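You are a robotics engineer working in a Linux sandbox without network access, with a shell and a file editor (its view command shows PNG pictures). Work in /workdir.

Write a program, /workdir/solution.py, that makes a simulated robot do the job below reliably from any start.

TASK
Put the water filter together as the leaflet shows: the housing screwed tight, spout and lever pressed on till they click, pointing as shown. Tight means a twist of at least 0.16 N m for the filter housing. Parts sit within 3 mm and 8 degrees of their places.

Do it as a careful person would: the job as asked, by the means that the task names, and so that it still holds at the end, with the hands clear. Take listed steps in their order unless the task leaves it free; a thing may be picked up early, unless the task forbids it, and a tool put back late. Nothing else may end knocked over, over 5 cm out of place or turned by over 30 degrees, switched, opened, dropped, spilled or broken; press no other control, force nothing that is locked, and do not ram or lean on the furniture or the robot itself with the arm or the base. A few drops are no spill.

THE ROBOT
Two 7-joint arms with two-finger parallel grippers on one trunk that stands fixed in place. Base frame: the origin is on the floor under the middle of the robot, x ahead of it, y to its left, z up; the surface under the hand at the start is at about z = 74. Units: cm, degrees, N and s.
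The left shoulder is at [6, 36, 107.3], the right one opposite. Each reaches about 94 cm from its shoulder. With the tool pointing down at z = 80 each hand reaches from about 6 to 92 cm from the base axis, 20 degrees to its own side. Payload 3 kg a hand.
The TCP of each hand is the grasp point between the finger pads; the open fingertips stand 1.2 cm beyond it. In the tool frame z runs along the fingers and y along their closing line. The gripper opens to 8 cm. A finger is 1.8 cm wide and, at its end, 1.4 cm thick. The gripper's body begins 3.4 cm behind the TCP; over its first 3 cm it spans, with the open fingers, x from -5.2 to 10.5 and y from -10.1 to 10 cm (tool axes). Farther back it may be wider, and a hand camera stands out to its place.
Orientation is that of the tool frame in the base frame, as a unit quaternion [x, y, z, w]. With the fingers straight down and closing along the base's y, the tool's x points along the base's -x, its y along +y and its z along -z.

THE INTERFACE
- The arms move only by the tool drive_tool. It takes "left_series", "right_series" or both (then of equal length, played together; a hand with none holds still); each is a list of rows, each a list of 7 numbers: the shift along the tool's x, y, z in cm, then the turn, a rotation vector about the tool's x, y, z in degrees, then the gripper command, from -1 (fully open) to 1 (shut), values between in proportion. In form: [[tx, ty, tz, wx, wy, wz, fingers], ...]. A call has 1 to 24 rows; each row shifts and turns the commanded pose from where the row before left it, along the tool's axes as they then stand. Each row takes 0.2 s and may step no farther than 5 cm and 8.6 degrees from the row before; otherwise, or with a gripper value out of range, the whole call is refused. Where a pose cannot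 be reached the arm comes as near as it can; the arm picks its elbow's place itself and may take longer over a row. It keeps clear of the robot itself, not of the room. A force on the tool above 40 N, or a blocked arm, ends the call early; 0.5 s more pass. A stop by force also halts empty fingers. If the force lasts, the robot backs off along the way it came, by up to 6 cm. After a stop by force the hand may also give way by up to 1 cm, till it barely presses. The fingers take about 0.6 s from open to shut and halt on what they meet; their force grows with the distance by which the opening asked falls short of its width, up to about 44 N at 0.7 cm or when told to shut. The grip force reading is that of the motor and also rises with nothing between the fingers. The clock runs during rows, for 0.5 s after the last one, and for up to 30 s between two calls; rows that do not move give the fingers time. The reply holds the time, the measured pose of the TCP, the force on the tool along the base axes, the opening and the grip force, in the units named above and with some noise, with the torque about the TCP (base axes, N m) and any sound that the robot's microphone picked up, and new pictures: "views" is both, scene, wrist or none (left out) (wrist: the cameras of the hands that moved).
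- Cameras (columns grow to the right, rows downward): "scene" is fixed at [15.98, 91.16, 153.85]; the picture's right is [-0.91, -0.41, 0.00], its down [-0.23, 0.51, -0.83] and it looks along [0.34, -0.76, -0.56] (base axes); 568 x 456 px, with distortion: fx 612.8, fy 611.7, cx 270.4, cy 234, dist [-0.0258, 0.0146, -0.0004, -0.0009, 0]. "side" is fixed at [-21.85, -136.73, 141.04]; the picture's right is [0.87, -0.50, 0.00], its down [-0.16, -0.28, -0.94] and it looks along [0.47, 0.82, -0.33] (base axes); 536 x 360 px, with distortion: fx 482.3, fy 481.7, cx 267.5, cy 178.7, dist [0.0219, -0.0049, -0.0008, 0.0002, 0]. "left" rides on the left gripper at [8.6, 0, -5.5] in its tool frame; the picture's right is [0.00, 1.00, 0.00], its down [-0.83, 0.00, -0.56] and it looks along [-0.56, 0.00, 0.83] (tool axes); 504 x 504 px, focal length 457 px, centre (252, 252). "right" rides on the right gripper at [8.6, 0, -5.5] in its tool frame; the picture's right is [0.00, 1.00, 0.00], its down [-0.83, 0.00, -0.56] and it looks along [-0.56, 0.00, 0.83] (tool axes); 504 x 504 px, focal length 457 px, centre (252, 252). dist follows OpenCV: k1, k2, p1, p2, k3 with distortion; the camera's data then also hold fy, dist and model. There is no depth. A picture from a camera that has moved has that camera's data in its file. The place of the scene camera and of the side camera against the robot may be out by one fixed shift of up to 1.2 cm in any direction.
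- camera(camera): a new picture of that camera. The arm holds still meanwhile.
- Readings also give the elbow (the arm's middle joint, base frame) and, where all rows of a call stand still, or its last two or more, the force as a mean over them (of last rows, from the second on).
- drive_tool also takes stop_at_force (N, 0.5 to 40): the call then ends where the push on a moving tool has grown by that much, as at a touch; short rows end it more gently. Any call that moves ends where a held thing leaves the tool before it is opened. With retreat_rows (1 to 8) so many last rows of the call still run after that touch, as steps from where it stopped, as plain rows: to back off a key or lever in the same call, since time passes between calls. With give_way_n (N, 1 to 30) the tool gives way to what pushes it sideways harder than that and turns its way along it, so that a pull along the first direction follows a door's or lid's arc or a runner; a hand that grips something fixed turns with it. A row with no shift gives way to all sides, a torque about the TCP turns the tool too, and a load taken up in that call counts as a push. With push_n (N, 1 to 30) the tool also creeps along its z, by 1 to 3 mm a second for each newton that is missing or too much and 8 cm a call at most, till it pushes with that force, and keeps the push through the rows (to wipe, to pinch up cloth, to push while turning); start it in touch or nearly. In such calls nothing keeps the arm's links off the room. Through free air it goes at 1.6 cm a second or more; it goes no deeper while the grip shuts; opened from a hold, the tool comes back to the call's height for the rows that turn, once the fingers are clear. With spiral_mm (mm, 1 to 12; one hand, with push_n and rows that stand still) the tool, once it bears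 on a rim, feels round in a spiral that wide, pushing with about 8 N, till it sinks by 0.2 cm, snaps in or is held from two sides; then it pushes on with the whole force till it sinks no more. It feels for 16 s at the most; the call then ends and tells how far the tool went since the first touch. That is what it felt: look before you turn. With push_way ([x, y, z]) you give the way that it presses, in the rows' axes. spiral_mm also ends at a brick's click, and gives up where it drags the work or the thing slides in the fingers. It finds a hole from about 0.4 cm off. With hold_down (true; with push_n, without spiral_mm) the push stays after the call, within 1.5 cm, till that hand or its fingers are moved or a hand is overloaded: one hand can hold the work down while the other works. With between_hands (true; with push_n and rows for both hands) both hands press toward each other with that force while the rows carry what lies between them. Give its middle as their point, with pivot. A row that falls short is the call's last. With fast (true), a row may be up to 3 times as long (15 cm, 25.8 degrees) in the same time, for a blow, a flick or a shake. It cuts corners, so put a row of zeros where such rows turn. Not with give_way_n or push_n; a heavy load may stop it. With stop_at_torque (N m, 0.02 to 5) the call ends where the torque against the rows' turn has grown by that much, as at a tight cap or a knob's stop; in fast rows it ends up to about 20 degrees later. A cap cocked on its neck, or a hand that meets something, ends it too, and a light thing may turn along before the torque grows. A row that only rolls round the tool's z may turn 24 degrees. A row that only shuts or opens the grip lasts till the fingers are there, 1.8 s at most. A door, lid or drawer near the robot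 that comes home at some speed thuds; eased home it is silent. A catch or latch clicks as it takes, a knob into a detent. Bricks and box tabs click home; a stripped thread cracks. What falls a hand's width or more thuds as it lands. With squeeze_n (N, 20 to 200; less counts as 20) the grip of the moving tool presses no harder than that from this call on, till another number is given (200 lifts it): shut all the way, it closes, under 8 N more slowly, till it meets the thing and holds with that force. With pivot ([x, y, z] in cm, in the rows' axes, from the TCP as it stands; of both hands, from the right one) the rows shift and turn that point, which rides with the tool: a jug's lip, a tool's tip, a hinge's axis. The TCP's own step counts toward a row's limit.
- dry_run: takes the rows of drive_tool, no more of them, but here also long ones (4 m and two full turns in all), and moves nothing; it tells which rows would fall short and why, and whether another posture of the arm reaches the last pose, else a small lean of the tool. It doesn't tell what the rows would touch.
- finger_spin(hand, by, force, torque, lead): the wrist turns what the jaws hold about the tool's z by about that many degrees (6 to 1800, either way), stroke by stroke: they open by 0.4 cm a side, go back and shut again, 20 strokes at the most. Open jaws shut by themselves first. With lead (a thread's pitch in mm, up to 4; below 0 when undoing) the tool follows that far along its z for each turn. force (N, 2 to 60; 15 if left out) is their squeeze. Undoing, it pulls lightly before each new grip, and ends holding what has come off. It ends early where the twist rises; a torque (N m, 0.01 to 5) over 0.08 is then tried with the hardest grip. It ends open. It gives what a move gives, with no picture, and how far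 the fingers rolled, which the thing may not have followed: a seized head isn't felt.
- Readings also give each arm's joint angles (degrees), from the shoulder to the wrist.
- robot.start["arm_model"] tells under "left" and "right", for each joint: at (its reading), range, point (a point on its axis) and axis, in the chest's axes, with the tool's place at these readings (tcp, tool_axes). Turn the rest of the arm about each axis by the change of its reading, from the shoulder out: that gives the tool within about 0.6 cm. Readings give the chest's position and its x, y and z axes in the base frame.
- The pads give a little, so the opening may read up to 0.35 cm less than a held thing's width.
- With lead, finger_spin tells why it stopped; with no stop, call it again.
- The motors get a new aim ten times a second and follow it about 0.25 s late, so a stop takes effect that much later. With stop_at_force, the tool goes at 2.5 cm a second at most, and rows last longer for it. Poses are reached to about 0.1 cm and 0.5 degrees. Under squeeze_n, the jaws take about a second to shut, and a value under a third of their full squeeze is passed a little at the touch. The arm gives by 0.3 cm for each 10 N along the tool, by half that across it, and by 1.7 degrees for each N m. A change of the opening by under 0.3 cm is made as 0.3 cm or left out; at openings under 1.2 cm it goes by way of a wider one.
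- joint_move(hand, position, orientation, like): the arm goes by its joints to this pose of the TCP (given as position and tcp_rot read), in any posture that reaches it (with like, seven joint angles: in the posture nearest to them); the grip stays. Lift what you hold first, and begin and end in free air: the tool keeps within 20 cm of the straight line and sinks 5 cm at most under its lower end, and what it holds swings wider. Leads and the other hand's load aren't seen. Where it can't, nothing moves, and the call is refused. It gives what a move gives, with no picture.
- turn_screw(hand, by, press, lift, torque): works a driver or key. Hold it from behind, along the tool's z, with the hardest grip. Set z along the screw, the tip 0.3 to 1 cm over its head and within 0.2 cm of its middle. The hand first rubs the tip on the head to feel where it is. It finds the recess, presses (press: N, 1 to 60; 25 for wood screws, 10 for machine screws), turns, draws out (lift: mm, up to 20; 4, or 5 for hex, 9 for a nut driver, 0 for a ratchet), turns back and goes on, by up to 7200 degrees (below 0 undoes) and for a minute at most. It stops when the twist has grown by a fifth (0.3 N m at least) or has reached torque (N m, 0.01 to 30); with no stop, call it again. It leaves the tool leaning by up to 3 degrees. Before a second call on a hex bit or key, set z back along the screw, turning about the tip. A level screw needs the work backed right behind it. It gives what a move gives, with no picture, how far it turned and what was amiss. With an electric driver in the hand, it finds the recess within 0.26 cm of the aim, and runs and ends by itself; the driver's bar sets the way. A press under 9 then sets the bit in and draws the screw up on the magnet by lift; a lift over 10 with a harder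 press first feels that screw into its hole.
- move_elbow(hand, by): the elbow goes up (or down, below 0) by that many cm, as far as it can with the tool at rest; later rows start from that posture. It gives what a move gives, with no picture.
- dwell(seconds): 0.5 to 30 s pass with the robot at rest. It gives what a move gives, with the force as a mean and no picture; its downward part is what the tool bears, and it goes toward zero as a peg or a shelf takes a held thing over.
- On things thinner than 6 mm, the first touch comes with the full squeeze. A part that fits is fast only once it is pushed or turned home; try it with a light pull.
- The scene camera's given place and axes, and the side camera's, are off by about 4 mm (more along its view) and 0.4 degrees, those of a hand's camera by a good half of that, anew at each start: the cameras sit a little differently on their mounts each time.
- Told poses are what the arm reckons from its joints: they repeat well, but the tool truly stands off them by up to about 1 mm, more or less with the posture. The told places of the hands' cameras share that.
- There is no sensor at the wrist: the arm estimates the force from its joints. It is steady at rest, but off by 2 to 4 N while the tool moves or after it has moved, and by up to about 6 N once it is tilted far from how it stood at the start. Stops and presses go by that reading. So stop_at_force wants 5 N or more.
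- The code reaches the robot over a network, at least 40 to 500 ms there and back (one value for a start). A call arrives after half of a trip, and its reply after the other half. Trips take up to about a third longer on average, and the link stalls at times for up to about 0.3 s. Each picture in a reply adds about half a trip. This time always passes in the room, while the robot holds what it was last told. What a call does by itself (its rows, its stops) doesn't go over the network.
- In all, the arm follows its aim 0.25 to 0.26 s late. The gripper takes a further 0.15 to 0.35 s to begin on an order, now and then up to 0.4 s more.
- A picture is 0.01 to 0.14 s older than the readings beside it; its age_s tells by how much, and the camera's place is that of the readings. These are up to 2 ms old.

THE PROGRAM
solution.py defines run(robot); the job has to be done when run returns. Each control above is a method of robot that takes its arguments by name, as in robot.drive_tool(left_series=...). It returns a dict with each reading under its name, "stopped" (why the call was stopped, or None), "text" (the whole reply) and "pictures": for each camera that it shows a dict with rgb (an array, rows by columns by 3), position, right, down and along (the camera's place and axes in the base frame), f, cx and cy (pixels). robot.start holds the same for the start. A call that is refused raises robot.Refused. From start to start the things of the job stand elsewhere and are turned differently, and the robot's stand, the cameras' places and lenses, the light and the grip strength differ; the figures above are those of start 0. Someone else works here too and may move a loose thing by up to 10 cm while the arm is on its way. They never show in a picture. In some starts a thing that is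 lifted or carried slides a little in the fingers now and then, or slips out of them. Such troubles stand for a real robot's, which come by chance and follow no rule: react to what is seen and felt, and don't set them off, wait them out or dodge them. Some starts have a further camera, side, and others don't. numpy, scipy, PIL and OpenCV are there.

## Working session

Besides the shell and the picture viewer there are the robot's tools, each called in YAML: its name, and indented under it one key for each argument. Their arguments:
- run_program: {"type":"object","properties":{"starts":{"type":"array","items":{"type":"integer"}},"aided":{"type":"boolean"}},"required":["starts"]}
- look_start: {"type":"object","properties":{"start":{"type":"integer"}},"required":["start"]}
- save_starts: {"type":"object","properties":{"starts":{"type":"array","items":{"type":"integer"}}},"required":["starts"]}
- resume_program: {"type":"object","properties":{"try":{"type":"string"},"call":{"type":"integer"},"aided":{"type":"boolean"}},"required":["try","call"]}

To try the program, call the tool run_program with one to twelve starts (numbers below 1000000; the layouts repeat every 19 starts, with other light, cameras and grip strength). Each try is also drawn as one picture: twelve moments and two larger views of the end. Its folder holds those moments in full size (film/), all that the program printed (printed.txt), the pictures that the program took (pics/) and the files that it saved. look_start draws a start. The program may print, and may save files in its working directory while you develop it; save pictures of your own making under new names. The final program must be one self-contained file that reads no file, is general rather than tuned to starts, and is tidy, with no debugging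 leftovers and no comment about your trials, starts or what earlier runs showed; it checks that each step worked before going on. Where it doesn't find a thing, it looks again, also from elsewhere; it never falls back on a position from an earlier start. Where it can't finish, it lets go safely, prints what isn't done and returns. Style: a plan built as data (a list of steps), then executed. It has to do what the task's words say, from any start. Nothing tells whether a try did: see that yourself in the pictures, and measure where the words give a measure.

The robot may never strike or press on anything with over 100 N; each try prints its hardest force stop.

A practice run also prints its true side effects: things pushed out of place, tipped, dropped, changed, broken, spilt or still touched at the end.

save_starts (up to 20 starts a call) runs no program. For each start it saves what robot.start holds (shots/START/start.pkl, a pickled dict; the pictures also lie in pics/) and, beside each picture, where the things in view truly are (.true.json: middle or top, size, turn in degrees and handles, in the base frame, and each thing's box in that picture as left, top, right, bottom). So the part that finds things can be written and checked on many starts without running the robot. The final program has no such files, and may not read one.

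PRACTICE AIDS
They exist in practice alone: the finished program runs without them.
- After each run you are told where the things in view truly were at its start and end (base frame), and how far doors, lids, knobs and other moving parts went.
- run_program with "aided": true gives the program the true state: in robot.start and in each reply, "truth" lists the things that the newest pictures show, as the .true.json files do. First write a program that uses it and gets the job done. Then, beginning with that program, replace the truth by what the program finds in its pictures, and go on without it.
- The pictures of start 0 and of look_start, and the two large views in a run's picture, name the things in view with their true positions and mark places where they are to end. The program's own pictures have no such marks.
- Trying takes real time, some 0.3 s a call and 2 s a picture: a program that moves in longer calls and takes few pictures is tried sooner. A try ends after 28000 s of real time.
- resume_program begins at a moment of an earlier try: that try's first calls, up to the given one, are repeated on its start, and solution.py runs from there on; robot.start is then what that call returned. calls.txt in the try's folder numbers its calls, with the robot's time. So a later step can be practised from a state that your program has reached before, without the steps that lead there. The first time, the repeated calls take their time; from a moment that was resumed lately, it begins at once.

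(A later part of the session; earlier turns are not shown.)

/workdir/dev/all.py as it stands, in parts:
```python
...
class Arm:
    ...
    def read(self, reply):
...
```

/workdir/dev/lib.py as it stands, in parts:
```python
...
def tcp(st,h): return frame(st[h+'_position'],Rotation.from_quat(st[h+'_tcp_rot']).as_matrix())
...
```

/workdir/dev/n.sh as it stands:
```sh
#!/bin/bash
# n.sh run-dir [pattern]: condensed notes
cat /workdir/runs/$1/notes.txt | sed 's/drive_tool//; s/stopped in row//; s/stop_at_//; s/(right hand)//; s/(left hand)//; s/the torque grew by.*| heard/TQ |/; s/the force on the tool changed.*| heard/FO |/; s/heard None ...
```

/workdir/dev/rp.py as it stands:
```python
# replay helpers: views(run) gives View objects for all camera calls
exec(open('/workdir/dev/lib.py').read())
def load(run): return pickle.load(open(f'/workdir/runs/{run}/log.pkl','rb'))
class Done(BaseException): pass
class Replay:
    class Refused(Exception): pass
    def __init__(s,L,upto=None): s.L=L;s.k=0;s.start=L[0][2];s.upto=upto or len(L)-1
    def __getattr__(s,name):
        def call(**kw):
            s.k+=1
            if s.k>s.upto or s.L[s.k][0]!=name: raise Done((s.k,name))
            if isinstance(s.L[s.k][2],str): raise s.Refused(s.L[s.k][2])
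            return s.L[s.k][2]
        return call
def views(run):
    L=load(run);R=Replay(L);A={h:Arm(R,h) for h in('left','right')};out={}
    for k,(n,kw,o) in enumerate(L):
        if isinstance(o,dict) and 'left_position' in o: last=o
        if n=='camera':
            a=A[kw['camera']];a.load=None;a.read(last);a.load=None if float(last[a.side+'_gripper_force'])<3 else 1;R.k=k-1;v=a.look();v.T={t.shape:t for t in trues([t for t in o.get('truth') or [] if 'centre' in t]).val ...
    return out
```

```bash
cd /workdir/dev; for s in 1002 1006; do echo == $s; ./n.sh 055_start$s 'spout|SET|TAKE|SEAT|TROUBLE|\*|BIAS|POINT|seen' 185 | head -48 | tail -42; done
```

```text
== 1002
 31   63.4 TROUBLE in seat a part slipped out of the left hand
 39   77.4   note spout [ 48.13 -33.3   74.78] h0.2 l93.4 ERR [ 0.23  0.1  -0.02] Y -1.0 tilt 93 sup 0.32 score 0.75
 39   77.4 TAKE spout right tilt 70 worth -1.0
 48   97.9   note spout [ 48.   -33.38  74.76] h-0.4 l93.4 ERR [ 0.1   0.02 -0.04] Y -1.0 tilt 93 sup 0.29 score 0.53
 53  108.2   load spout [ 47.93 -33.32  76.9 ] h-0.4 l92.5 ERR [ 0.03 -0.02  0.  ] Y -1.0 tilt 93 sup 1.20 w 0.85 inhand [-5.3  -0.03  2.85]
 53  108.2 SET_DOWN
 55  117.2   load spout [ 54.9  -15.04  87.27] h-37.1 l0.3 ERR [ 0.1   0.06 -0.03] Y -37.0 tilt 1 sup 1.50 w 0.85 inhand [-5.33 -0.01  2.84]
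 58  120.6   load spout [ 54.71 -15.09  85.04] h-37.1 l0.1 ERR [ 0.11  0.11 -0.06] Y -37.0 tilt 0 sup 1.48 w 0.85 inhand [-5.33 -0.01  2.84]
 58  120.6 BIAS [-0.26 -0.16  0.  ]
 60  123.9    *  {'force': 6} |  5 : FO  z 84.52 F [-2.5, -3.3, 2.2] T [0.08, -0.19, 0.25] w 0.85 j7 -24.8 base [52.4, -8.3] -97.0 spout [ 6.3  4.2 10.4] y60 t0
 61  125.4    *  {'force': 12} |  5 : FO  z 84.52 F [-3.8, -3.4, 1.2] T [-0.02, -0.15, 0.35] w 0.85 j7 -24.8 base [52.4, -8.3] -97.0 spout [ 6.3  4.2 10.4] y60 t0
 63  127.8    *  {'force': 6} |  4 : FO  z 84.53 F [-1.7, -5.7, 2.3] T [0.18, -0.21, 0.18] w 0.85 j7 -24.6 base [52.4, -8.3] -97.0 spout [ 6.2  4.4 10.4] y60 t1
 64  129.4    *  {'force': 12} |  5 : FO  z 84.53 F [-2.2, -4.2, 0.9] T [0.04, -0.17, 0.3] w 0.85 j7 -24.6 base [52.4, -8.3] -97.0 spout [ 6.2  4.5 10.4] y60 t0
 66  131.8    *  {'force': 6} |  4 : FO  z 84.54 F [-3.2, -2.5, 1.1] T [0.05, -0.1, 0.39] w 0.85 j7 -24.4 base [52.4, -8.3] -97.0 spout [ 6.1  4.4 10.4] y60 t0
 67  133.4    *  {'force': 12} |  5 : FO  z 84.55 F [-2.8, -4.1, 0.9] T [0.04, -0.09, 0.32] w 0.85 j7 -24.4 base [52.4, -8.3] -97.0 spout [ 6.1  4.4 10.4] y60 t1
 69  135.9    *  {'force': 6} |  4 : FO  z 84.55 F [-2.0, -3.8, 1.1] T [-0.02, -0.1, 0.3] w 0.85 j7 -24.3 base [52.4, -8.3] -97.0 spout [ 6.   4.2 10.4] y60 t0
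 70  137.4    *  {'force': 12} |  5 : FO  z 84.55 F [-1.5, -2.6, 0.7] T [-0.06, -0.02, 0.3] w 0.85 j7 -24.3 base [52.4, -8.3] -97.0 spout [ 6.   4.2 10.4] y60 t0
 72  140.0    *  {'force': 6} |  5 : FO  z 84.53 F [-1.9, -1.7, -0.6] T [-0.13, -0.06, 0.33] w 0.85 j7 -24.2 base [52.4, -8.3] -97.0 spout [ 6.3  4.1 10.4] y60 t1
 73  141.5    *  {'force': 12} |  5 : FO  z 84.53 F [-2.5, -2.8, -0.1] T [-0.11, -0.05, 0.29] w 0.85 j7 -24.2 base [52.4, -8.3] -97.0 spout [ 6.3  4.1 10.4] y60 t1
 75  144.2    *  {'force': 6} |  5 : FO  z 84.43 F [-2.2, -3.4, -1.0] T [-0.05, -0.07, 0.2] w 0.85 j7 -24.0 base [52.4, -8.3] -97.0 spout [ 6.5  4.1 10.3] y59 t0
 76  145.6    *  {'force': 12} |  4 : FO  z 84.37 F [-1.6, -3.9, -0.5] T [0.04, -0.09, 0.16] w 0.85 j7 -24.2 base [52.4, -8.3] -97.0 spout [ 6.5  4.1 10.2] y59 t1
 78  148.2    *  {'force': 6} |  5 : FO  z 84.55 F [-2.8, -4.8, 0.5] T [0.06, -0.15, 0.26] w 0.85 j7 -24.3 base [52.4, -8.3] -97.0 spout [ 6.4  4.4 10.4] y60 t1
 79  149.7    *  {'force': 12} |  5 : FO  z 84.54 F [-2.6, -5.4, 0.8] T [0.08, -0.11, 0.14] w 0.85 j7 -23.9 base [52.4, -8.3] -97.0 spout [ 6.4  4.4 10.4] y59 t0
 81  152.2    *  {'force': 6} |  5 : FO  z 84.52 F [-2.8, -3.8, 1.1] T [-0.07, -0.27, 0.33] w 0.85 j7 -24.4 base [52.4, -8.3] -97.0 spout [ 6.2  4.6 10.4] y60 t0
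 82  153.7    *  {'force': 12} |  4 : FO  z 84.51 F [-3.4, -4.3, 0.1] T [-0.07, -0.22, 0.28] w 0.85 j7 -24.5 base [52.4, -8.3] -97.0 spout [ 6.2  4.7 10.4] y60 t0
 84  156.2    *  {'force': 6} |  5 : FO  z 84.51 F [-2.2, -3.5, 0.4] T [0.03, -0.17, 0.33] w 0.85 j7 -24.0 base [52.4, -8.3] -97.0 spout [ 6.   4.6 10.4] y60 t1
 85  157.7    *  {'force': 12} |  5 : FO  z 84.51 F [-1.8, -4.1, 0.5] T [0.06, -0.15, 0.23] w 0.85 j7 -24.0 base [52.4, -8.3] -97.0 spout [ 6.   4.6 10.4] y60 t0
 87  160.3    *  {'force': 6} |  5 : FO  z 84.52 F [-2.4, -3.6, 1.6] T [0.13, -0.15, 0.34] w 0.85 j7 -23.8 base [52.4, -8.3] -97.0 spout [ 5.9  4.4 10.4] y60 t1
 88  161.8    *  {'force': 12} |  5 : FO  z 84.51 F [-3.3, -3.1, 1.1] T [0.13, -0.19, 0.41] w 0.85 j7 -24.1 base [52.4, -8.3] -97.0 spout [ 5.9  4.4 10.4] y60 t0
 90  164.4    *  {'force': 6} |  5 : FO  z 84.51 F [-2.2, -4.8, 1.1] T [0.08, -0.12, 0.24] w 0.85 j7 -23.7 base [52.4, -8.3] -97.0 spout [ 5.8  4.1 10.4] y60 t0
 91  165.8    *  {'force': 12} |  4 : FO  z 84.51 F [-2.3, -4.3, 0.2] T [-0.03, -0.07, 0.22] w 0.85 j7 -23.4 base [52.4, -8.3] -97.0 spout [ 5.8  4.1 10.4] y60 t0
 93  168.3    *  {'force': 6} |  5 : FO  z 84.52 F [-2.8, -5.0, 1.0] T [-0.02, 0.0, 0.25] w 0.85 j7 -23.3 base [52.4, -8.3] -97.0 spout [ 6.   4.  10.4] y60 t1
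 94  169.8    *  {'force': 12} |  4 : FO  z 84.51 F [-2.6, -5.2, 0.9] T [-0.04, 0.03, 0.23] w 0.85 j7 -23.3 base [52.4, -8.3] -97.0 spout [ 6.   4.  10.4] y60 t0
 96  172.4    *  {'force': 6} |  5 : FO  z 84.55 F [-2.6, -4.0, 0.6] T [0.03, -0.11, 0.24] w 0.85 j7 -22.8 base [52.4, -8.3] -97.0 spout [ 6.2  3.9 10.4] y60 t0
 97  173.9    *  {'force': 12} |  5 : FO  z 84.55 F [-2.1, -4.2, 1.3] T [0.04, -0.11, 0.21] w 0.85 j7 -22.8 base [52.4, -8.3] -97.0 spout [ 6.2  3.9 10.4] y60 t0
 99  176.4    *  {'force': 6} |  4 : FO  z 84.36 F [-0.7, -2.9, 2.2] T [0.08, -0.21, 0.16] w 0.85 j7 -23.1 base [52.4, -8.3] -97.0 spout [ 6.5  3.8 10.3] y60 t0
100  178.4   note spout [ 54.76 -15.1   82.97] h-37.3 l0.0 ERR [ 0.16  0.1  -2.13] Y -37.0 tilt 0 sup 0.59 score 0.40
103  182.3   SET at lean 0 base [52.4, -8.3] -97.0 spout [6.5 3.9 9.2] y60 t0
103  182.3 TAKE spout left tilt 0 worth 4.4
114  196.4   note spout [ 54.69 -15.08  82.96] h-36.3 l0.1 ERR [ 0.09  0.02 -0.24] Y -37.0 tilt 0 sup 0.61 score 1.08
119  205.8   load spout [ 54.66 -15.07  85.15] h-36.3 l0.6 ERR [ 0.06  0.03 -0.15] Y -37.0 tilt 0 sup 1.21 w 0.9 inhand [-0.13  0.01  8.7 ]
119  205.8 SEAT
== 1006
 31   67.0 TROUBLE in seat a part slipped out of the left hand
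 39   84.6   note spout [ 53.25 -18.15  74.78] h70.2 l93.4 ERR [-0.35  0.05 -0.02] Y 71.0 tilt 93 sup 0.24 score 0.49
 39   84.6 TAKE spout right tilt 70 worth 2.2
 48  103.7   note spout [ 53.57 -18.2   74.75] h70.4 l93.2 ERR [-0.03  0.   -0.05] Y 71.0 tilt 93 sup 0.34 score 0.87
 53  116.6   load spout [ 53.62 -18.21  77.03] h71.0 l92.5 ERR [ 0.02 -0.01  0.03] Y 71.0 tilt 93 sup 1.03 w 0.84 inhand [-6.53  0.06  3.42]
 53  116.6 SET_DOWN
 55  126.2   load spout [66.21 -5.41 87.13] h11.9 l0.5 ERR [0.01 0.09 0.03] Y 11.0 tilt 1 sup 1.26 w 0.84 inhand [-6.52  0.09  3.42]
 58  129.9   load spout [66.67 -5.46 85.05] h11.1 l0.2 ERR [-0.03  0.04  0.05] Y 10.0 tilt 1 sup 1.28 w 0.84 inhand [-6.52  0.08  3.42]
 58  129.9 BIAS [-0.26 -0.16  0.  ]
 60  133.7    *  {'force': 6} |  5 : FO  z 85.94 F [-0.8, -3.8, 1.0] T [0.07, 0.37, 0.39] w 0.84 j7 -49.8 base [59.2, -7.8] 12.0 spout [ 8.   1.6 10.5] y-2 t1
 61  135.6    *  {'force': 12} |  6 : FO  z 85.94 F [-1.0, -3.6, 0.3] T [-0.03, 0.33, 0.38] w 0.84 j7 -49.7 base [59.2, -7.8] 12.0 spout [ 8.1  1.7 10.5] y-1 t1
 63  138.3    *  {'force': 6} |  5 : FO  z 85.97 F [0.7, -3.7, -1.3] T [-0.34, 0.21, 0.19] w 0.84 j7 -49.8 base [59.2, -7.8] 12.0 spout [ 8.2  1.7 10.5] y-1 t1
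 64  140.0    *  {'force': 12} |  5 : FO  z 85.97 F [0.0, -3.1, -2.2] T [-0.38, 0.23, 0.23] w 0.84 j7 -49.9 base [59.2, -7.8] 12.0 spout [ 8.3  1.8 10.5] y-1 t1
 66  142.6    *  {'force': 6} |  4 : FO  z 85.96 F [-1.0, -1.9, -1.6] T [-0.36, 0.24, 0.46] w 0.84 j7 -50.0 base [59.2, -7.8] 12.0 spout [ 8.2  1.8 10.4] y-2 t1
 67  144.4    *  {'force': 12} |  6 : FO  z 85.95 F [-1.5, -1.9, -1.7] T [-0.37, 0.24, 0.36] w 0.84 j7 -50.1 base [59.2, -7.8] 12.0 spout [ 8.1  1.8 10.4] y-2 t1
 69  147.0    *  {'force': 6} |  4 : FO  z 85.95 F [-1.1, -2.1, -2.0] T [-0.32, 0.27, 0.39] w 0.84 j7 -49.5 base [59.2, -7.8] 12.0 spout [ 8.   1.9 10.5] y-2 t1
 70  148.8    *  {'force': 12} |  6 : FO  z 85.95 F [-1.4, -2.4, -2.5] T [-0.34, 0.24, 0.42] w 0.84 j7 -49.5 base [59.2, -7.8] 12.0 spout [ 8.   1.9 10.5] y-2 t1
 72  151.5    *  {'force': 6} |  4 : FO  z 85.93 F [-0.9, -1.9, -1.8] T [-0.26, 0.16, 0.45] w 0.84 j7 -49.3 base [59.2, -7.8] 12.0 spout [ 7.9  1.8 10.5] y-2 t1
 73  153.4    *  {'force': 12} |  6 : FO  z 85.93 F [-1.3, -1.1, -1.5] T [-0.24, 0.04, 0.46] w 0.84 j7 -49.4 base [59.2, -7.8] 12.0 spout [ 7.9  1.9 10.5] y-2 t1
 75  156.2    *  {'force': 6} |  5 : FO  z 85.84 F [-0.1, -0.1, -3.8] T [-0.74, 0.32, 0.16] w 0.84 j7 -49.5 base [59.2, -7.8] 12.0 spout [ 7.8  1.6 10.3] y-2 t1
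 76  158.6   note spout [66.35 -5.48 82.96] h11.7 l0.0 ERR [-0.35  0.02 -2.04] Y 10.0 tilt 1 sup 0.61 score 0.55
 79  163.6   SET at lean 0 base [59.2, -7.8] 12.0 spout [7.6 1.7 9.2] y-1 t0
 79  163.6 TAKE spout right tilt 0 worth 6.1
 89  174.7   note spout [66.59 -5.44 82.96] h10.0 l0.1 ERR [ 0.09 -0.04 -0.24] Y 11.0 tilt 0 sup 0.64 score 1.02
 94  184.5   load spout [66.62 -5.45 85.24] h10.0 l0.3 ERR [ 0.12 -0.05 -0.16] Y 11.0 tilt 0 sup 1.05 w 0.9 inhand [-0.06  0.02  8.7 ]
 94  184.5 SEAT
 96  187.2   load spout [66.61 -5.51 89.49] h11.5 l0.3 ERR [ 0.11 -0.01 -0.11] Y 12.0 tilt 0 sup 0.91 w 0.9 inhand [-0.06  0.02  8.7 ]
 99  191.7   load spout [66.56 -5.41 85.03] h11.9 l0.2 ERR [ 0.06 -0.01 -0.07] Y 12.0 tilt 0 sup 1.02 w 0.9 inhand [-0.06  0.01  8.7 ]
 99  191.7 BIAS [ 0.15 -0.26  0.  ]
101  195.8    *  {'force': 6} |  6 : FO  z 87.15 F [0.3, -0.2, 0.9] T [-0.2, 0.19, 0.1] w 0.9 j7 19.1 base [59.2, -7.8] 12.0 spout [ 7.5  2.1 10.4] y0 t1
102  197.7    *  {'force': 12} |  6 : FO  z 87.15 F [0.5, -0.5, 0.3] T [-0.11, 0.19, 0.08] w 0.9 j7 19.3 base [59.2, -7.8] 12.0 spout [ 7.6  2.  10.4] y0 t1
104  200.8    *  {'force': 6} |  6 : FO  z 87.13 F [1.3, -1.0, 0.1] T [-0.06, 0.19, 0.11] w 0.9 j7 19.1 base [59.2, -7.8] 12.0 spout [ 7.6  1.9 10.3] y0 t2
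105  202.8    *  {'force': 12} |  7 : FO  z 87.13 F [2.1, -1.2, 0.0] T [0.07, 0.17, 0.04] w 0.9 j7 18.7 base [59.2, -7.8] 12.0 spout [ 7.6  1.9 10.3] y1 t4
106  203.9   SLID spout [ 0.27  0.11 -0.04] tilt 4 z 84.9 w 0.9
107  205.7    *  {'force': 6} |  5 : FO  z 87.13 F [0.9, -1.2, 0.6] T [0.05, 0.32, 0.0] w 0.9 j7 19.7 base [59.2, -7.8] 12.0 spout [ 7.4  2.2 10.3] y1 t4
108  207.8    *  {'force': 12} |  7 : FO  z 87.12 F [1.1, -0.6, -0.1] T [0.0, 0.04, -0.02] w 0.9 j7 19.4 base [59.2, -7.8] 12.0 spout [ 7.4  2.3 10.2] y1 t5
110  210.6    *  {'force': 6} |  5 : FO  z 87.12 F [0.2, -0.6, 0.7] T [-0.18, 0.01, -0.02] w 0.9 j7 19.1 base [59.2, -7.8] 12.0 spout [ 7.1  2.2 10.2] y1 t5
111  212.6    *  {'force': 12} |  7 : FO  z 87.1 F [0.5, 0.0, 0.6] T [-0.21, 0.03, -0.08] w 0.9 j7 19.5 base [59.2, -7.8] 12.0 spout [ 7.2  2.2 10.2] y1 t6
113  216.5   SLID spout [ 0.19 -0.08  0.22] tilt 8 z 83.0 w 0.9
113  216.5 POINT_RIGHT
113  216.5   note spout [66.57 -5.42 83.21] h11.6 l0.0 ERR [ 0.07 -0.02 -1.89] Y 12.0 tilt 0 sup 0.61 score 0.71
114  217.8   MOVED filter spout [ 5.  -3.9 -7.4] to [70.6, -9.2, 75.6] tilt 101 dyaw 157.0 hand 13
```

```bash
cd /workdir/dev; for s in 1005 1004; do echo == $s; ./n.sh 055_start$s 'note spout|load spout|SET|TAKE|TROUBLE|MOVED|SLID|POINT|seen' 165 | head -50 ; done; ./n.sh 055_start1005 '\*' 170 | head -8;  ./n.sh 055_start1001 'MOVED|SLID|FORCED|TAKE' 170 | head
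```

```text
== 1005
 16   22.7   note spout [ 40.7  -29.04  81.1 ] h-80.4 l3.0 ERR [-0.1   0.16  0.  ] Y -81.0 tilt 3 sup 0.65 score 0.95
 16   22.7 TAKE spout left tilt 0 worth 5.8
 26   55.6   note spout [ 40.61 -29.3   81.09] h-82.6 l3.0 ERR [-0.19 -0.1  -0.01] Y -81.0 tilt 3 sup 0.55 score 1.10
 30   65.4   SLID spout [-1.08  6.77  6.93] tilt 97 z 76.6 w 0.0
 30   65.4 TROUBLE in take a part slipped out of the left hand
 38   77.3   note spout [ 48.17 -29.02  74.78] h-3.3 l93.4 ERR [ 0.67  0.18 -1.72] Y -10.0 tilt 95 sup 0.32 score 0.64
 38   77.3 TAKE spout right tilt 78 worth 0.9
 47   96.7   note spout [ 48.22 -29.09  74.74] h-4.3 l93.3 ERR [ 0.72  0.11 -1.76] Y -10.0 tilt 95 sup 0.59 score 1.21
 49  106.1 TROUBLE in take the hand met something on its way to the spout
 56  116.2   note spout [ 48.17 -29.05  74.74] h-4.1 l93.3 ERR [ 0.67  0.15 -1.76] Y -10.0 tilt 95 sup 0.64 score 1.30
 56  116.2 TAKE spout right tilt 78 worth 0.4
 65  134.5   note spout [ 48.21 -29.04  74.71] h-4.2 l93.3 ERR [ 0.71  0.16 -1.79] Y -10.0 tilt 95 sup 0.30 score 0.49
 67  144.2 TROUBLE in take the hand met something on its way to the spout
 74  154.5   note spout [ 48.17 -29.03  74.71] h-4.2 l93.3 ERR [ 0.67  0.17 -1.79] Y -10.0 tilt 95 sup 0.64 score 1.30
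 74  154.5 TAKE spout right tilt 90 worth -0.7
 83  177.8   note spout [ 48.19 -29.12  74.69] h-4.1 l93.2 ERR [ 0.69  0.08 -1.81] Y -10.0 tilt 95 sup 0.48 score 1.01
 85  188.4 TROUBLE in take the hand met something on its way to the spout
 92  198.6   note spout [ 48.18 -29.04  74.69] h-4.2 l93.2 ERR [ 0.68  0.16 -1.81] Y -10.0 tilt 95 sup 0.64 score 1.32
 92  198.6 TAKE spout right tilt 90 worth -1.7
101  221.0   note spout [ 48.2  -29.14  74.68] h-3.9 l93.1 ERR [ 0.7   0.06 -1.82] Y -10.0 tilt 95 sup 0.46 score 0.99
103  231.6 TROUBLE in take the hand met something on its way to the spout
110  241.8   note spout [ 48.18 -29.03  74.68] h-4.2 l93.1 ERR [ 0.68  0.17 -1.82] Y -10.0 tilt 95 sup 0.65 score 1.33
110  241.8 TAKE spout right tilt 120 worth -4.9
119  260.3   note spout [ 48.19 -29.05  74.67] h-4.4 l93.1 ERR [ 0.69  0.15 -1.83] Y -10.0 tilt 95 sup 0.33 score 0.73
123  272.6   SLID spout [ 0.94  0.76 -1.63] tilt 95 z 78.8 w 0.82
124  272.6   load spout [ 48.22 -29.15  76.91] h-4.9 l92.9 ERR [ 0.72  0.05 -1.79] Y -11.0 tilt 95 sup 1.19 w 0.82 inhand [-5.06 -0.05 -1.34]
124  272.6 SET_DOWN
125  272.6   SLID spout [-7.09  7.58  7.52] tilt 93 z 74.8 w 0.0
125  272.6   MOVED filter housing [-1.6 -4.7  0.1] to [53.0, -43.0, 77.6] tilt 90 dyaw 1.0 hand 13
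125  272.6 TROUBLE in set_down a part slipped out of the right hand
132  291.7   note spout [ 47.43 -31.54  74.78] h-118.7 l93.4 ERR [-0.17  0.16 -0.02] Y -119.0 tilt 93 sup 0.68 score 1.37
132  291.7 TAKE spout right tilt 78 worth -0.6
141  314.3   note spout [ 47.56 -31.69  74.76] h-117.9 l93.3 ERR [-0.04  0.01 -0.04] Y -119.0 tilt 93 sup 0.39 score 0.81
146  327.8   load spout [ 47.5  -31.73  77.  ] h-119.2 l93.2 ERR [-0.1   0.07 -0.  ] Y -118.0 tilt 93 sup 1.06 w 0.82 inhand [-4.19 -0.09  1.76]
146  327.8 SET_DOWN
150  344.3   load spout [ 63.78 -17.77  87.12] h-23.7 l0.7 ERR [-0.12 -0.07 -0.08] Y -23.0 tilt 2 sup 0.86 w 0.82 inhand [-4.23 -0.05  1.8 ]
153  348.2   load spout [ 64.04 -17.87  85.05] h-23.6 l1.1 ERR [-0.16 -0.07 -0.15] Y -23.0 tilt 1 sup 0.92 w 0.82 inhand [-4.26 -0.    1.83]
155  350.4   load spout [ 64.04 -17.92  85.04] h-23.5 l0.2 ERR [-0.16 -0.12 -0.06] Y -23.0 tilt 2 sup 0.91 w 0.82 inhand [-4.25 -0.    1.84]
192  412.9   SLID spout [0.17 0.09 0.17] tilt 13 z 85.1 w 0.82
196  420.8   note spout [ 63.94 -17.82  82.96] h-23.6 l0.0 ERR [-0.26 -0.02 -2.14] Y -23.0 tilt 2 sup 0.60 score 0.51
197  422.3   MOVED filter spout [ 1.3  3.  -6.1] to [64.8, -15.1, 77.3] tilt 119 dyaw 0.0 hand 7
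199  425.6   SET at lean 0 base [58.7, -12.6] -63.0 spout [5.  5.2 3.3] y35 t119
199  425.6 TAKE spout right tilt 0 worth 5.8
209  439.0   note spout [ 64.72 -15.62  76.38] h-13.2 l98.2 ERR [-0.08 -0.52 -0.92] Y -28.0 tilt 119 sup 0.36 score 0.60
224  472.3 TROUBLE in put no hand can bring the spout to its seat
260  546.1 TROUBLE in look_for the spout is not to be seen
296  623.4 TROUBLE in look_for the spout is not to be seen
332  712.9 TROUBLE in look_for the spout is not to be seen
332  712.9 TROUBLE in do the spout is not to be seen
== 1004
 15   20.9   note spout [ 54.31 -17.57  81.1 ] h-81.9 l3.0 ERR [ 0.01  0.03 -0.  ] Y -82.0 tilt 3 sup 0.64 score 1.22
 15   20.9 TAKE spout right tilt 0 worth 4.4
 24   54.3   note spout [ 54.32 -17.58  81.08] h-81.8 l3.1 ERR [ 0.02  0.02 -0.02] Y -82.0 tilt 3 sup 0.51 score 1.03
 29   63.8   load spout [ 54.33 -17.22  83.49] h-81.8 l0.3 ERR [0.03 0.08 0.09] Y -82.0 tilt 1 sup 1.01 w 0.92 inhand [-0.04 -0.03  8.7 ]
 30   63.8   SLID spout [-5.06 -6.19 12.69] tilt 93 z 74.8 w 0.0
 30   63.8 TROUBLE in seat a part slipped out of the right hand
 37   78.1   note spout [ 52.12 -21.27  74.78] h3.0 l93.4 ERR [ 0.12  0.13 -0.02] Y 2.0 tilt 93 sup 0.49 score 0.86
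 37   78.1 TAKE spout right tilt 78 worth 1.6
 46   97.8   note spout [ 52.11 -21.42  74.76] h2.5 l93.1 ERR [ 0.11 -0.02 -0.04] Y 2.0 tilt 93 sup 0.29 score 0.83
 51  110.9   load spout [ 52.1  -21.36  77.  ] h3.0 l92.9 ERR [0.   0.14 0.  ] Y 2.0 tilt 93 sup 1.05 w 0.85 inhand [-6.93  0.06  2.35]
 51  110.9 SET_DOWN
 53  121.1   load spout [58.17 15.05 87.24] h59.8 l1.5 ERR [-0.03 -0.05 -0.16] Y 59.0 tilt 1 sup 1.13 w 0.85 inhand [-6.86  0.22  2.27]
 56  125.1   load spout [58.44 14.95 85.07] h58.5 l0.2 ERR [ 0.04 -0.05 -0.13] Y 58.0 tilt 2 sup 1.22 w 0.85 inhand [-6.87  0.21  2.25]
 58  126.9   load spout [58.34 14.97 85.09] h58.5 l0.2 ERR [ 0.04 -0.03 -0.11] Y 58.0 tilt 2 sup 1.22 w 0.85 inhand [-6.86  0.21  2.25]
104  202.1   SLID spout [ 0.14 -0.01 -0.22] tilt 3 z 85.2 w 0.83
106  206.1   note spout [58.27 14.89 82.97] h59.2 l0.0 ERR [-0.03 -0.11 -2.23] Y 58.0 tilt 2 sup 0.51 score 0.22
109  210.5   SET at lean 0 base [58.6, 7.8] 99.0 spout [7.1 0.1 9.2] y-43 t0
109  210.5 TAKE spout right tilt 0 worth 4.5
119  221.8   note spout [58.4  14.89 82.98] h56.1 l0.2 ERR [ 0.1  -0.01 -0.22] Y 56.0 tilt 0 sup 0.51 score 0.98
124  231.9   load spout [58.37 14.89 85.24] h56.1 l0.4 ERR [ 0.07 -0.01 -0.06] Y 56.0 tilt 0 sup 1.09 w 0.9 inhand [-0.13 -0.02  8.7 ]
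126  235.8   load spout [56.71 15.28 89.49] h98.5 l0.5 ERR [ 0.01 -0.02 -0.11] Y 98.0 tilt 0 sup 1.13 w 0.9 inhand [-0.14 -0.03  8.7 ]
129  240.4   load spout [56.59 15.17 85.09] h99.0 l0.1 ERR [-0.01 -0.03 -0.11] Y 99.0 tilt 1 sup 1.17 w 0.9 inhand [-0.15 -0.02  8.7 ]
157  289.1   SLID spout [0.26 0.01 0.01] tilt 6 z 84.9 w 0.92
167  306.8   SLID spout [0.23 0.05 0.11] tilt 9 z 84.0 w 0.92
168  308.9 POINT_RIGHT
168  308.9   note spout [56.63 15.22 83.22] h98.7 l0.0 ERR [ 0.03  0.02 -1.98] Y 99.0 tilt 1 sup 0.51 score 0.93
169  310.1   MOVED filter spout [ 2.4  7.9 -4.1] to [59.0, 22.5, 78.9] tilt 145 dyaw 157.0 hand 12
170  311.8   MOVED filter spout [ 4.3  1.4 -4.1] to [63.3, 23.9, 74.8] tilt 93 dyaw 17.0 hand 22
176  316.9   seen False
176  316.9 TROUBLE in point_right the spout does not stand on its seat
184  329.2   note spout [63.56 24.07 74.78] h-87.8 l93.4 ERR [ 0.26  0.17 -0.02] Y -88.0 tilt 93 sup 0.68 score 1.16
184  329.2 TAKE spout left tilt 103 worth 0.5
186  338.1   MOVED pleated sleeve [ 3.8  2.8 -1.5] to [63.8, 33.2, 76.7] tilt 88 dyaw -28.0 hand 10
186  338.1 TROUBLE in take the left arm fell short:  4 : the force on the tool passed its limit at 40 N (the readings are from after the stop); the commanded pose is
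192  345.5   note spout [63.61 24.06 74.78] h-86.8 l93.4 ERR [ 0.31  0.16 -0.02] Y -88.0 tilt 93 sup 0.69 score 1.38
192  345.5 TAKE spout left tilt 78 worth 1.4
201  361.6   note spout [63.57 23.98 74.76] h-88.3 l93.3 ERR [ 0.27  0.08 -0.04] Y -88.0 tilt 93 sup 0.31 score 0.78
207  373.1   load spout [63.57 24.   77.03] h-86.9 l93.3 ERR [0.27 0.1  0.03] Y -88.0 tilt 93 sup 1.30 w 0.82 inhand [-6.71  0.22  2.55]
207  373.1 SET_DOWN
210  385.6   load spout [55.25 14.52 87.07] h139.1 l0.7 ERR [ 0.05  0.02 -0.13] Y 138.0 tilt 2 sup 1.31 w 0.82 inhand [-6.69  0.14  2.57]
213  389.2   load spout [55.12 14.45 85.07] h139.1 l0.6 ERR [ 0.02 -0.05 -0.13] Y 138.0 tilt 1 sup 1.36 w 0.82 inhand [-6.68  0.13  2.59]
229  414.7   SLID spout [ 0.27 -0.02 -0.02] tilt 3 z 85.1 w 0.82
267  475.7 TROUBLE in set_down the spout does not go down to its seat
268  477.0 SET_DOWN
270  481.4   load spout [56.64 15.32 89.39] h99.9 l2.4 ERR [ 0.24 -0.08 -0.21] Y 95.0 tilt 5 sup 0.90 w 0.82 inhand [-6.55  0.44  2.87]
273  486.1   load spout [56.77 15.33 85.29] h96.4 l0.5 ERR [ 0.37 -0.07 -0.11] Y 94.0 tilt 6 sup 1.17 w 0.82 inhand [-6.38  0.43  2.84]
284  503.9   note spout [56.61 15.24 82.97] h99.2 l0.0 ERR [ 0.21 -0.16 -2.43] Y 94.0 tilt 6 sup 0.58 score 0.13
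286  506.4   MOVED filter spout [-3.3 -1.6 -1.1] to [52.5, 14.3, 82.0] tilt 11 dyaw 36.0 hand 3
287  508.1   MOVED filter spout [-0.4  0.2  6.4] to [52.1, 14.5, 88.4] tilt 5 dyaw -13.0 hand 4
287  508.1   SET at lean 0 base [58.6, 7.8] 99.0 spout [ 7.6  6.3 14.4] y20 t5
 30   65.4    *  {} |  10 : the held thing left the tool; the comma |  z 86.34 F [-1.2, 1.1, -0.5] T [-0.11, -0.2, -0.16] w 0.0 j7 -16.9 base [58.7, -12.6] -63.0 spout [ 
 49  106.1    *  {'force': 8} |  11 : FO  z 76.38 F [0.6, -1.4, 2.0] T [0.15, 0.13, 0.1] w 1.79 j7 -127.4 base [58.7, -12.6] -63.0 spout [  9.7 -16.6   2.5] y53 t95
 67  144.2    *  {'force': 8} |  10 : FO  z 76.42 F [0.5, -1.4, 3.6] T [0.08, 0.14, 0.02] w 1.79 j7 -129.9 base [58.7, -12.6] -63.0 spout [  9.7 -16.6   2.5] y53 t95
 85  188.4    *  {'force': 8} |  10 : FO  z 76.29 F [0.7, -2.5, 2.2] T [0.23, 0.05, 0.24] w 1.79 j7 100.5 base [58.7, -12.6] -63.0 spout [  9.7 -16.6   2.5] y53 t95
103  231.6    *  {'force': 8} |  11 : FO  z 76.26 F [1.1, -0.9, 1.8] T [0.15, 0.05, 0.11] w 1.79 j7 101.4 base [58.7, -12.6] -63.0 spout [  9.7 -16.6   2.5] y53 t95
121  269.7    *  {'force': 8} |  11 : FO  z 76.07 F [0.0, -1.5, 1.3] T [0.18, -0.14, 0.2] w 1.79 j7 -23.9 base [58.7, -12.6] -63.0 spout [  9.7 -16.6   2.5] y53 t95
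157  354.8    *  {'force': 6} |  6 : FO  z 83.07 F [0.9, -2.2, 3.1] T [-0.15, 0.29, -0.13] w 0.82 j7 21.9 base [58.7, -12.6] -63.0 spout [ 7.3  3.  10.4] y39 t2
158  356.7    *  {'force': 12} |  5 : FO  z 83.05 F [0.8, -2.1, 2.4] T [-0.12, 0.21, -0.13] w 0.82 j7 21.9 base [58.7, -12.6] -63.0 spout [ 7.2  3.1 10.4] y39 t3
 16   19.9 TAKE spout right tilt 6 worth 4.1
 31   65.1 FORCED DROP
 31   65.1   SLID spout [  6.88 -19.29  81.65] tilt 93 z 5.4 w 0.0
```

```bash
cd /workdir/dev; ./n.sh 055_start1004 'sleeve' 165 | head -8; ./n.sh 055_start1004 '.' 220 | awk '$1>=184 && $1<=187' | tail -7; python - <<'EOF'
exec(open('/workdir/dev/rp.py').read())
L=load('055_start1004')
for k in (184,185,186):
    n,kw,o=L[k]
    print(k,n,{a:(np.round(b,1) if a.endswith('series') else b) for a,b in kw.items()})
    if 'left_position' in o: print(o['left_position'],tcp(o,'left')[:3,:3].round(2),o['left_width'],o['left_elbow'],o['left_contact_force'],o['right_position'])
EOF
```

```text
 15   20.9   note sleeve [60.13 30.51 78.2 ] h-0.1 l0.0 ERR [0.13 0.11 0.  ] Y 120.0 tilt 0 sup 0.80 score 1.74
184  329.2   note sleeve [60.14 30.5  78.2 ] h-0.3 l0.0 ERR [0.14 0.1  0.  ] Y 120.0 tilt 0 sup 0.80 score 1.73
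186  338.1   MOVED pleated sleeve [ 3.8  2.8 -1.5] to [63.8, 33.2, 76.7] tilt 88 dyaw -28.0 hand 10
192  345.5   note sleeve [64.35 34.65 76.52] h4.2 l90.0 ERR [0.15 0.05 0.02] Y 90.0 tilt 90 sup 0.59 score 1.40
304  531.1   note sleeve [64.36 34.76 76.51] h2.2 l90.0 ERR [0.06 0.06 0.01] Y 91.0 tilt 90 sup 0.74 score 1.66
184  329.2   note spout [63.56 24.07 74.78] h-87.8 l93.4 ERR [ 0.26  0.17 -0.02] Y -88.0 tilt 93 sup 0.68 score 1.16
184  329.2 TAKE spout left tilt 103 worth 0.5
186  338.1   MOVED pleated sleeve [ 3.8  2.8 -1.5] to [63.8, 33.2, 76.7] tilt 88 dyaw -28.0 hand 10
186  338.1    *  {} |  4 : the force on the tool passed its limit a |  z 83.38 F [-0.4, -0.4, -0.6] T [-0.14, -0.21, -0.01] w 8.01 j7 12.4 base [58.6, 7.8] 99.0 spout [15.2 -6.3  0.8] y173 t93
186  338.1 TROUBLE in take the left arm fell short:  4 : the force on the tool passed its limit at 40 N (the readings are from after the stop); the commanded pose is now the measured one
187  339.5 LOOK_FOR
187  339.5 LOOK_NEAR
184 camera {'camera': 'left'}
185 joint_move {'hand': 'left', 'position': [65.17288654958165, 26.586030920076134, 98.33380941199019], 'like': [1.1062214487266673, 19.127988239637414, 8.229600278429482, 104.53946162831627, -0.896515395000628, 65.95187210397502, 11.685199448875974], 'orientation': [-0.01886119579859647, 0.9963021175888795, -0.0016161786201175457, -0.08380771890243319]}
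[65.12, 26.61, 98.43] [[-0.98 -0.04 -0.17]
 [-0.04  1.   -0.01]
 [ 0.17  0.   -0.99]] 8.01 [23.99, 34.41, 134.5] [0.4, 1.1, -2.6] [38.03, -52.0, 108.0]
186 drive_tool {'left_series': array([[-0.7, -0. ,  3.9,  0.1, -0.1,  0. , -1. ],
       [-0.7,  0. ,  3.9,  0. ,  0. ,  0. , -1. ],
       [-0.7,  0. ,  3.9,  0. ,  0. ,  0. , -1. ],
       [-0.7,  0. ,  3.9,  0. ,  0. ,  0. , -1. ]])}
[65.22, 26.45, 83.38] [[-0.99 -0.04 -0.17]
 [-0.04  1.   -0.  ]
 [ 0.17  0.   -0.99]] 8.01 [29.91, 34.0, 129.51] [-0.4, -0.4, -0.6] [38.02, -52.01, 108.0]
```

```bash
cd /workdir/dev; for r in $(ls ../runs | grep -E '^0(4[5-9]|5[0-4])'); do [ -f ../runs/$r/notes.txt ] && ./n.sh $r "force': (6|12)\}.*spout \[" 250 | sed -E "s/^/$r /; s/\| .*FO//; s/T \[[^]]*\]//; s/j7.*\] [-0-9.]* spout/spout/"; done | cut -c1-140; ls ../runs | grep -E '^0(4[5-9]|5[0-4])' | wc -l
```

```text
045_start122 274  517.0    *  {'force': 6}   z 86.08 F [0.7, 0.4, 0.0]  w 0.9 spout [7.7 1.8 9.2] y-1 t0
045_start128 202  372.9    *  {'force': 6}   z 87.28 F [-0.8, 0.0, 1.5]  w 0.91 spout [ 7.8  1.8 10.4] y1 t1
049_start122 190  330.0    *  {'force': 6}   z 86.12 F [0.4, -0.2, 1.0]  w 0.9 spout [7.7 1.8 9.2] y-2 t1
049_start78 194  377.6    *  {'force': 6}   z 86.11 F [-0.4, 0.5, 0.3]  w 0.89 spout [7.7 1.9 9.2] y-1 t0
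050_start123 192  342.5    *  {'force': 6}   z 87.19 F [0.5, 1.0, -0.9]  w 0.89 spout [ 7.7  1.9 10.3] y1 t1
050_start88 202  405.8    *  {'force': 6}   z 87.15 F [-0.4, 3.1, -2.1]  w 0.9 spout [ 7.7  1.8 10.3] y1 t1
051_start137 204  438.4    *  {'force': 6}   z 87.23 F [1.3, 0.3, 0.1]  w 0.89 spout [ 7.6  1.8 10.3] y1 t0
051_start140 225  408.9    *  {'force': 6}   z 87.23 F [0.4, -2.1, -1.5]  w 0.9 spout [ 7.7  1.8 10.3] y0 t0
051_start142 207  408.6    *  {'force': 6}   z 85.01 F [-0.8, -1.5, 5.5]  w 0.83 spout [ 7.7  1.4 10.4] y-21 t2
051_start142 208  410.3    *  {'force': 12}   z 85.0 F [-1.7, -0.9, 2.9]  w 0.84 spout [ 7.7  1.5 10.4] y-21 t2
051_start143 189  347.3    *  {'force': 6}   z 87.02 F [-1.6, -0.8, -0.2]  w 0.89 spout [ 7.7  1.8 10.2] y-1 t0
052_start150 187  337.6    *  {'force': 6}   z 87.18 F [-0.2, 0.1, -2.0]  w 0.9 spout [ 7.7  1.7 10.3] y-1 t1
052_start153 217  381.3    *  {'force': 6}   z 85.74 F [-0.6, 1.1, 0.2]  w 0.82 spout [ 7.5  2.6 10.5] y20 t3
052_start153 218  383.0    *  {'force': 12}   z 85.72 F [-0.6, 1.5, 0.4]  w 0.82 spout [ 7.5  2.6 10.4] y20 t3
053_start137  36   90.5    *  {'force': 6}   z 87.22 F [0.9, -0.8, -0.9]  w 0.89 spout [ 7.7  1.7 10.3] y0 t0
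053_start151  40   90.8    *  {'force': 6}   z 87.13 F [-0.6, -0.8, 0.1]  w 0.88 spout [ 7.6  1.7 10.2] y0 t0
053_start164  37   76.8    *  {'force': 6}   z 87.09 F [-1.0, 0.1, 0.1]  w 0.89 spout [ 7.6  1.8 10.3] y1 t0
054_start154 232  411.0    *  {'force': 6}   z 87.12 F [0.8, 1.9, 0.1]  w 0.88 spout [ 7.7  1.9 10.3] y1 t0
054_start155 209  425.0    *  {'force': 6}   z 86.04 F [-3.1, -1.1, 1.7]  w 0.88 spout [7.6 1.8 9.2] y2 t1
054_start156 201  362.1    *  {'force': 6}   z 87.25 F [0.1, -1.4, -0.4]  w 0.9 spout [ 7.7  1.7 10.2] y0 t1
054_start157 197  337.5    *  {'force': 6}   z 87.25 F [1.0, 1.6, -0.9]  w 0.89 spout [ 7.5  1.8 10.4] y0 t1
054_start157 198  339.3    *  {'force': 12}   z 87.26 F [1.7, -0.6, 1.1]  w 0.89 spout [ 7.4  1.8 10.4] y0 t1
054_start157 209  367.3    *  {'force': 6}   z 87.12 F [0.1, 1.8, 0.1]  w 0.89 spout [ 7.3  2.  10.4] y6 t1
054_start157 210  369.1    *  {'force': 12}   z 87.1 F [1.1, -1.0, 1.7]  w 0.89 spout [ 7.3  1.9 10.4] y6 t2
054_start157 248  438.4    *  {'force': 6}   z 86.94 F [-0.4, -1.3, -0.3]  w 0.89 spout [ 7.6  1.7 10.3] y-3 t0
054_start158 210  359.6    *  {'force': 6}   z 86.01 F [0.4, 0.0, 2.1]  w 0.9 spout [7.7 1.7 9.2] y-2 t0
054_start161 220  371.4    *  {'force': 6}   z 84.43 F [2.2, -3.3, 4.0]  w 0.84 spout [ 7.8  1.6 10.5] y-20 t4
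054_start161 221  373.0    *  {'force': 12}   z 84.42 F [1.7, -5.2, 3.5]  w 0.84 spout [ 7.8  1.6 10.5] y-20 t4
054_start161 232  402.0    *  {'force': 6}   z 84.23 F [1.7, -2.4, 4.5]  w 0.84 spout [ 8.   2.  10.4] y-12 t5
054_start161 233  403.6    *  {'force': 12}   z 84.22 F [0.8, -3.0, 4.2]  w 0.84 spout [ 8.   2.  10.4] y-12 t5
57
```

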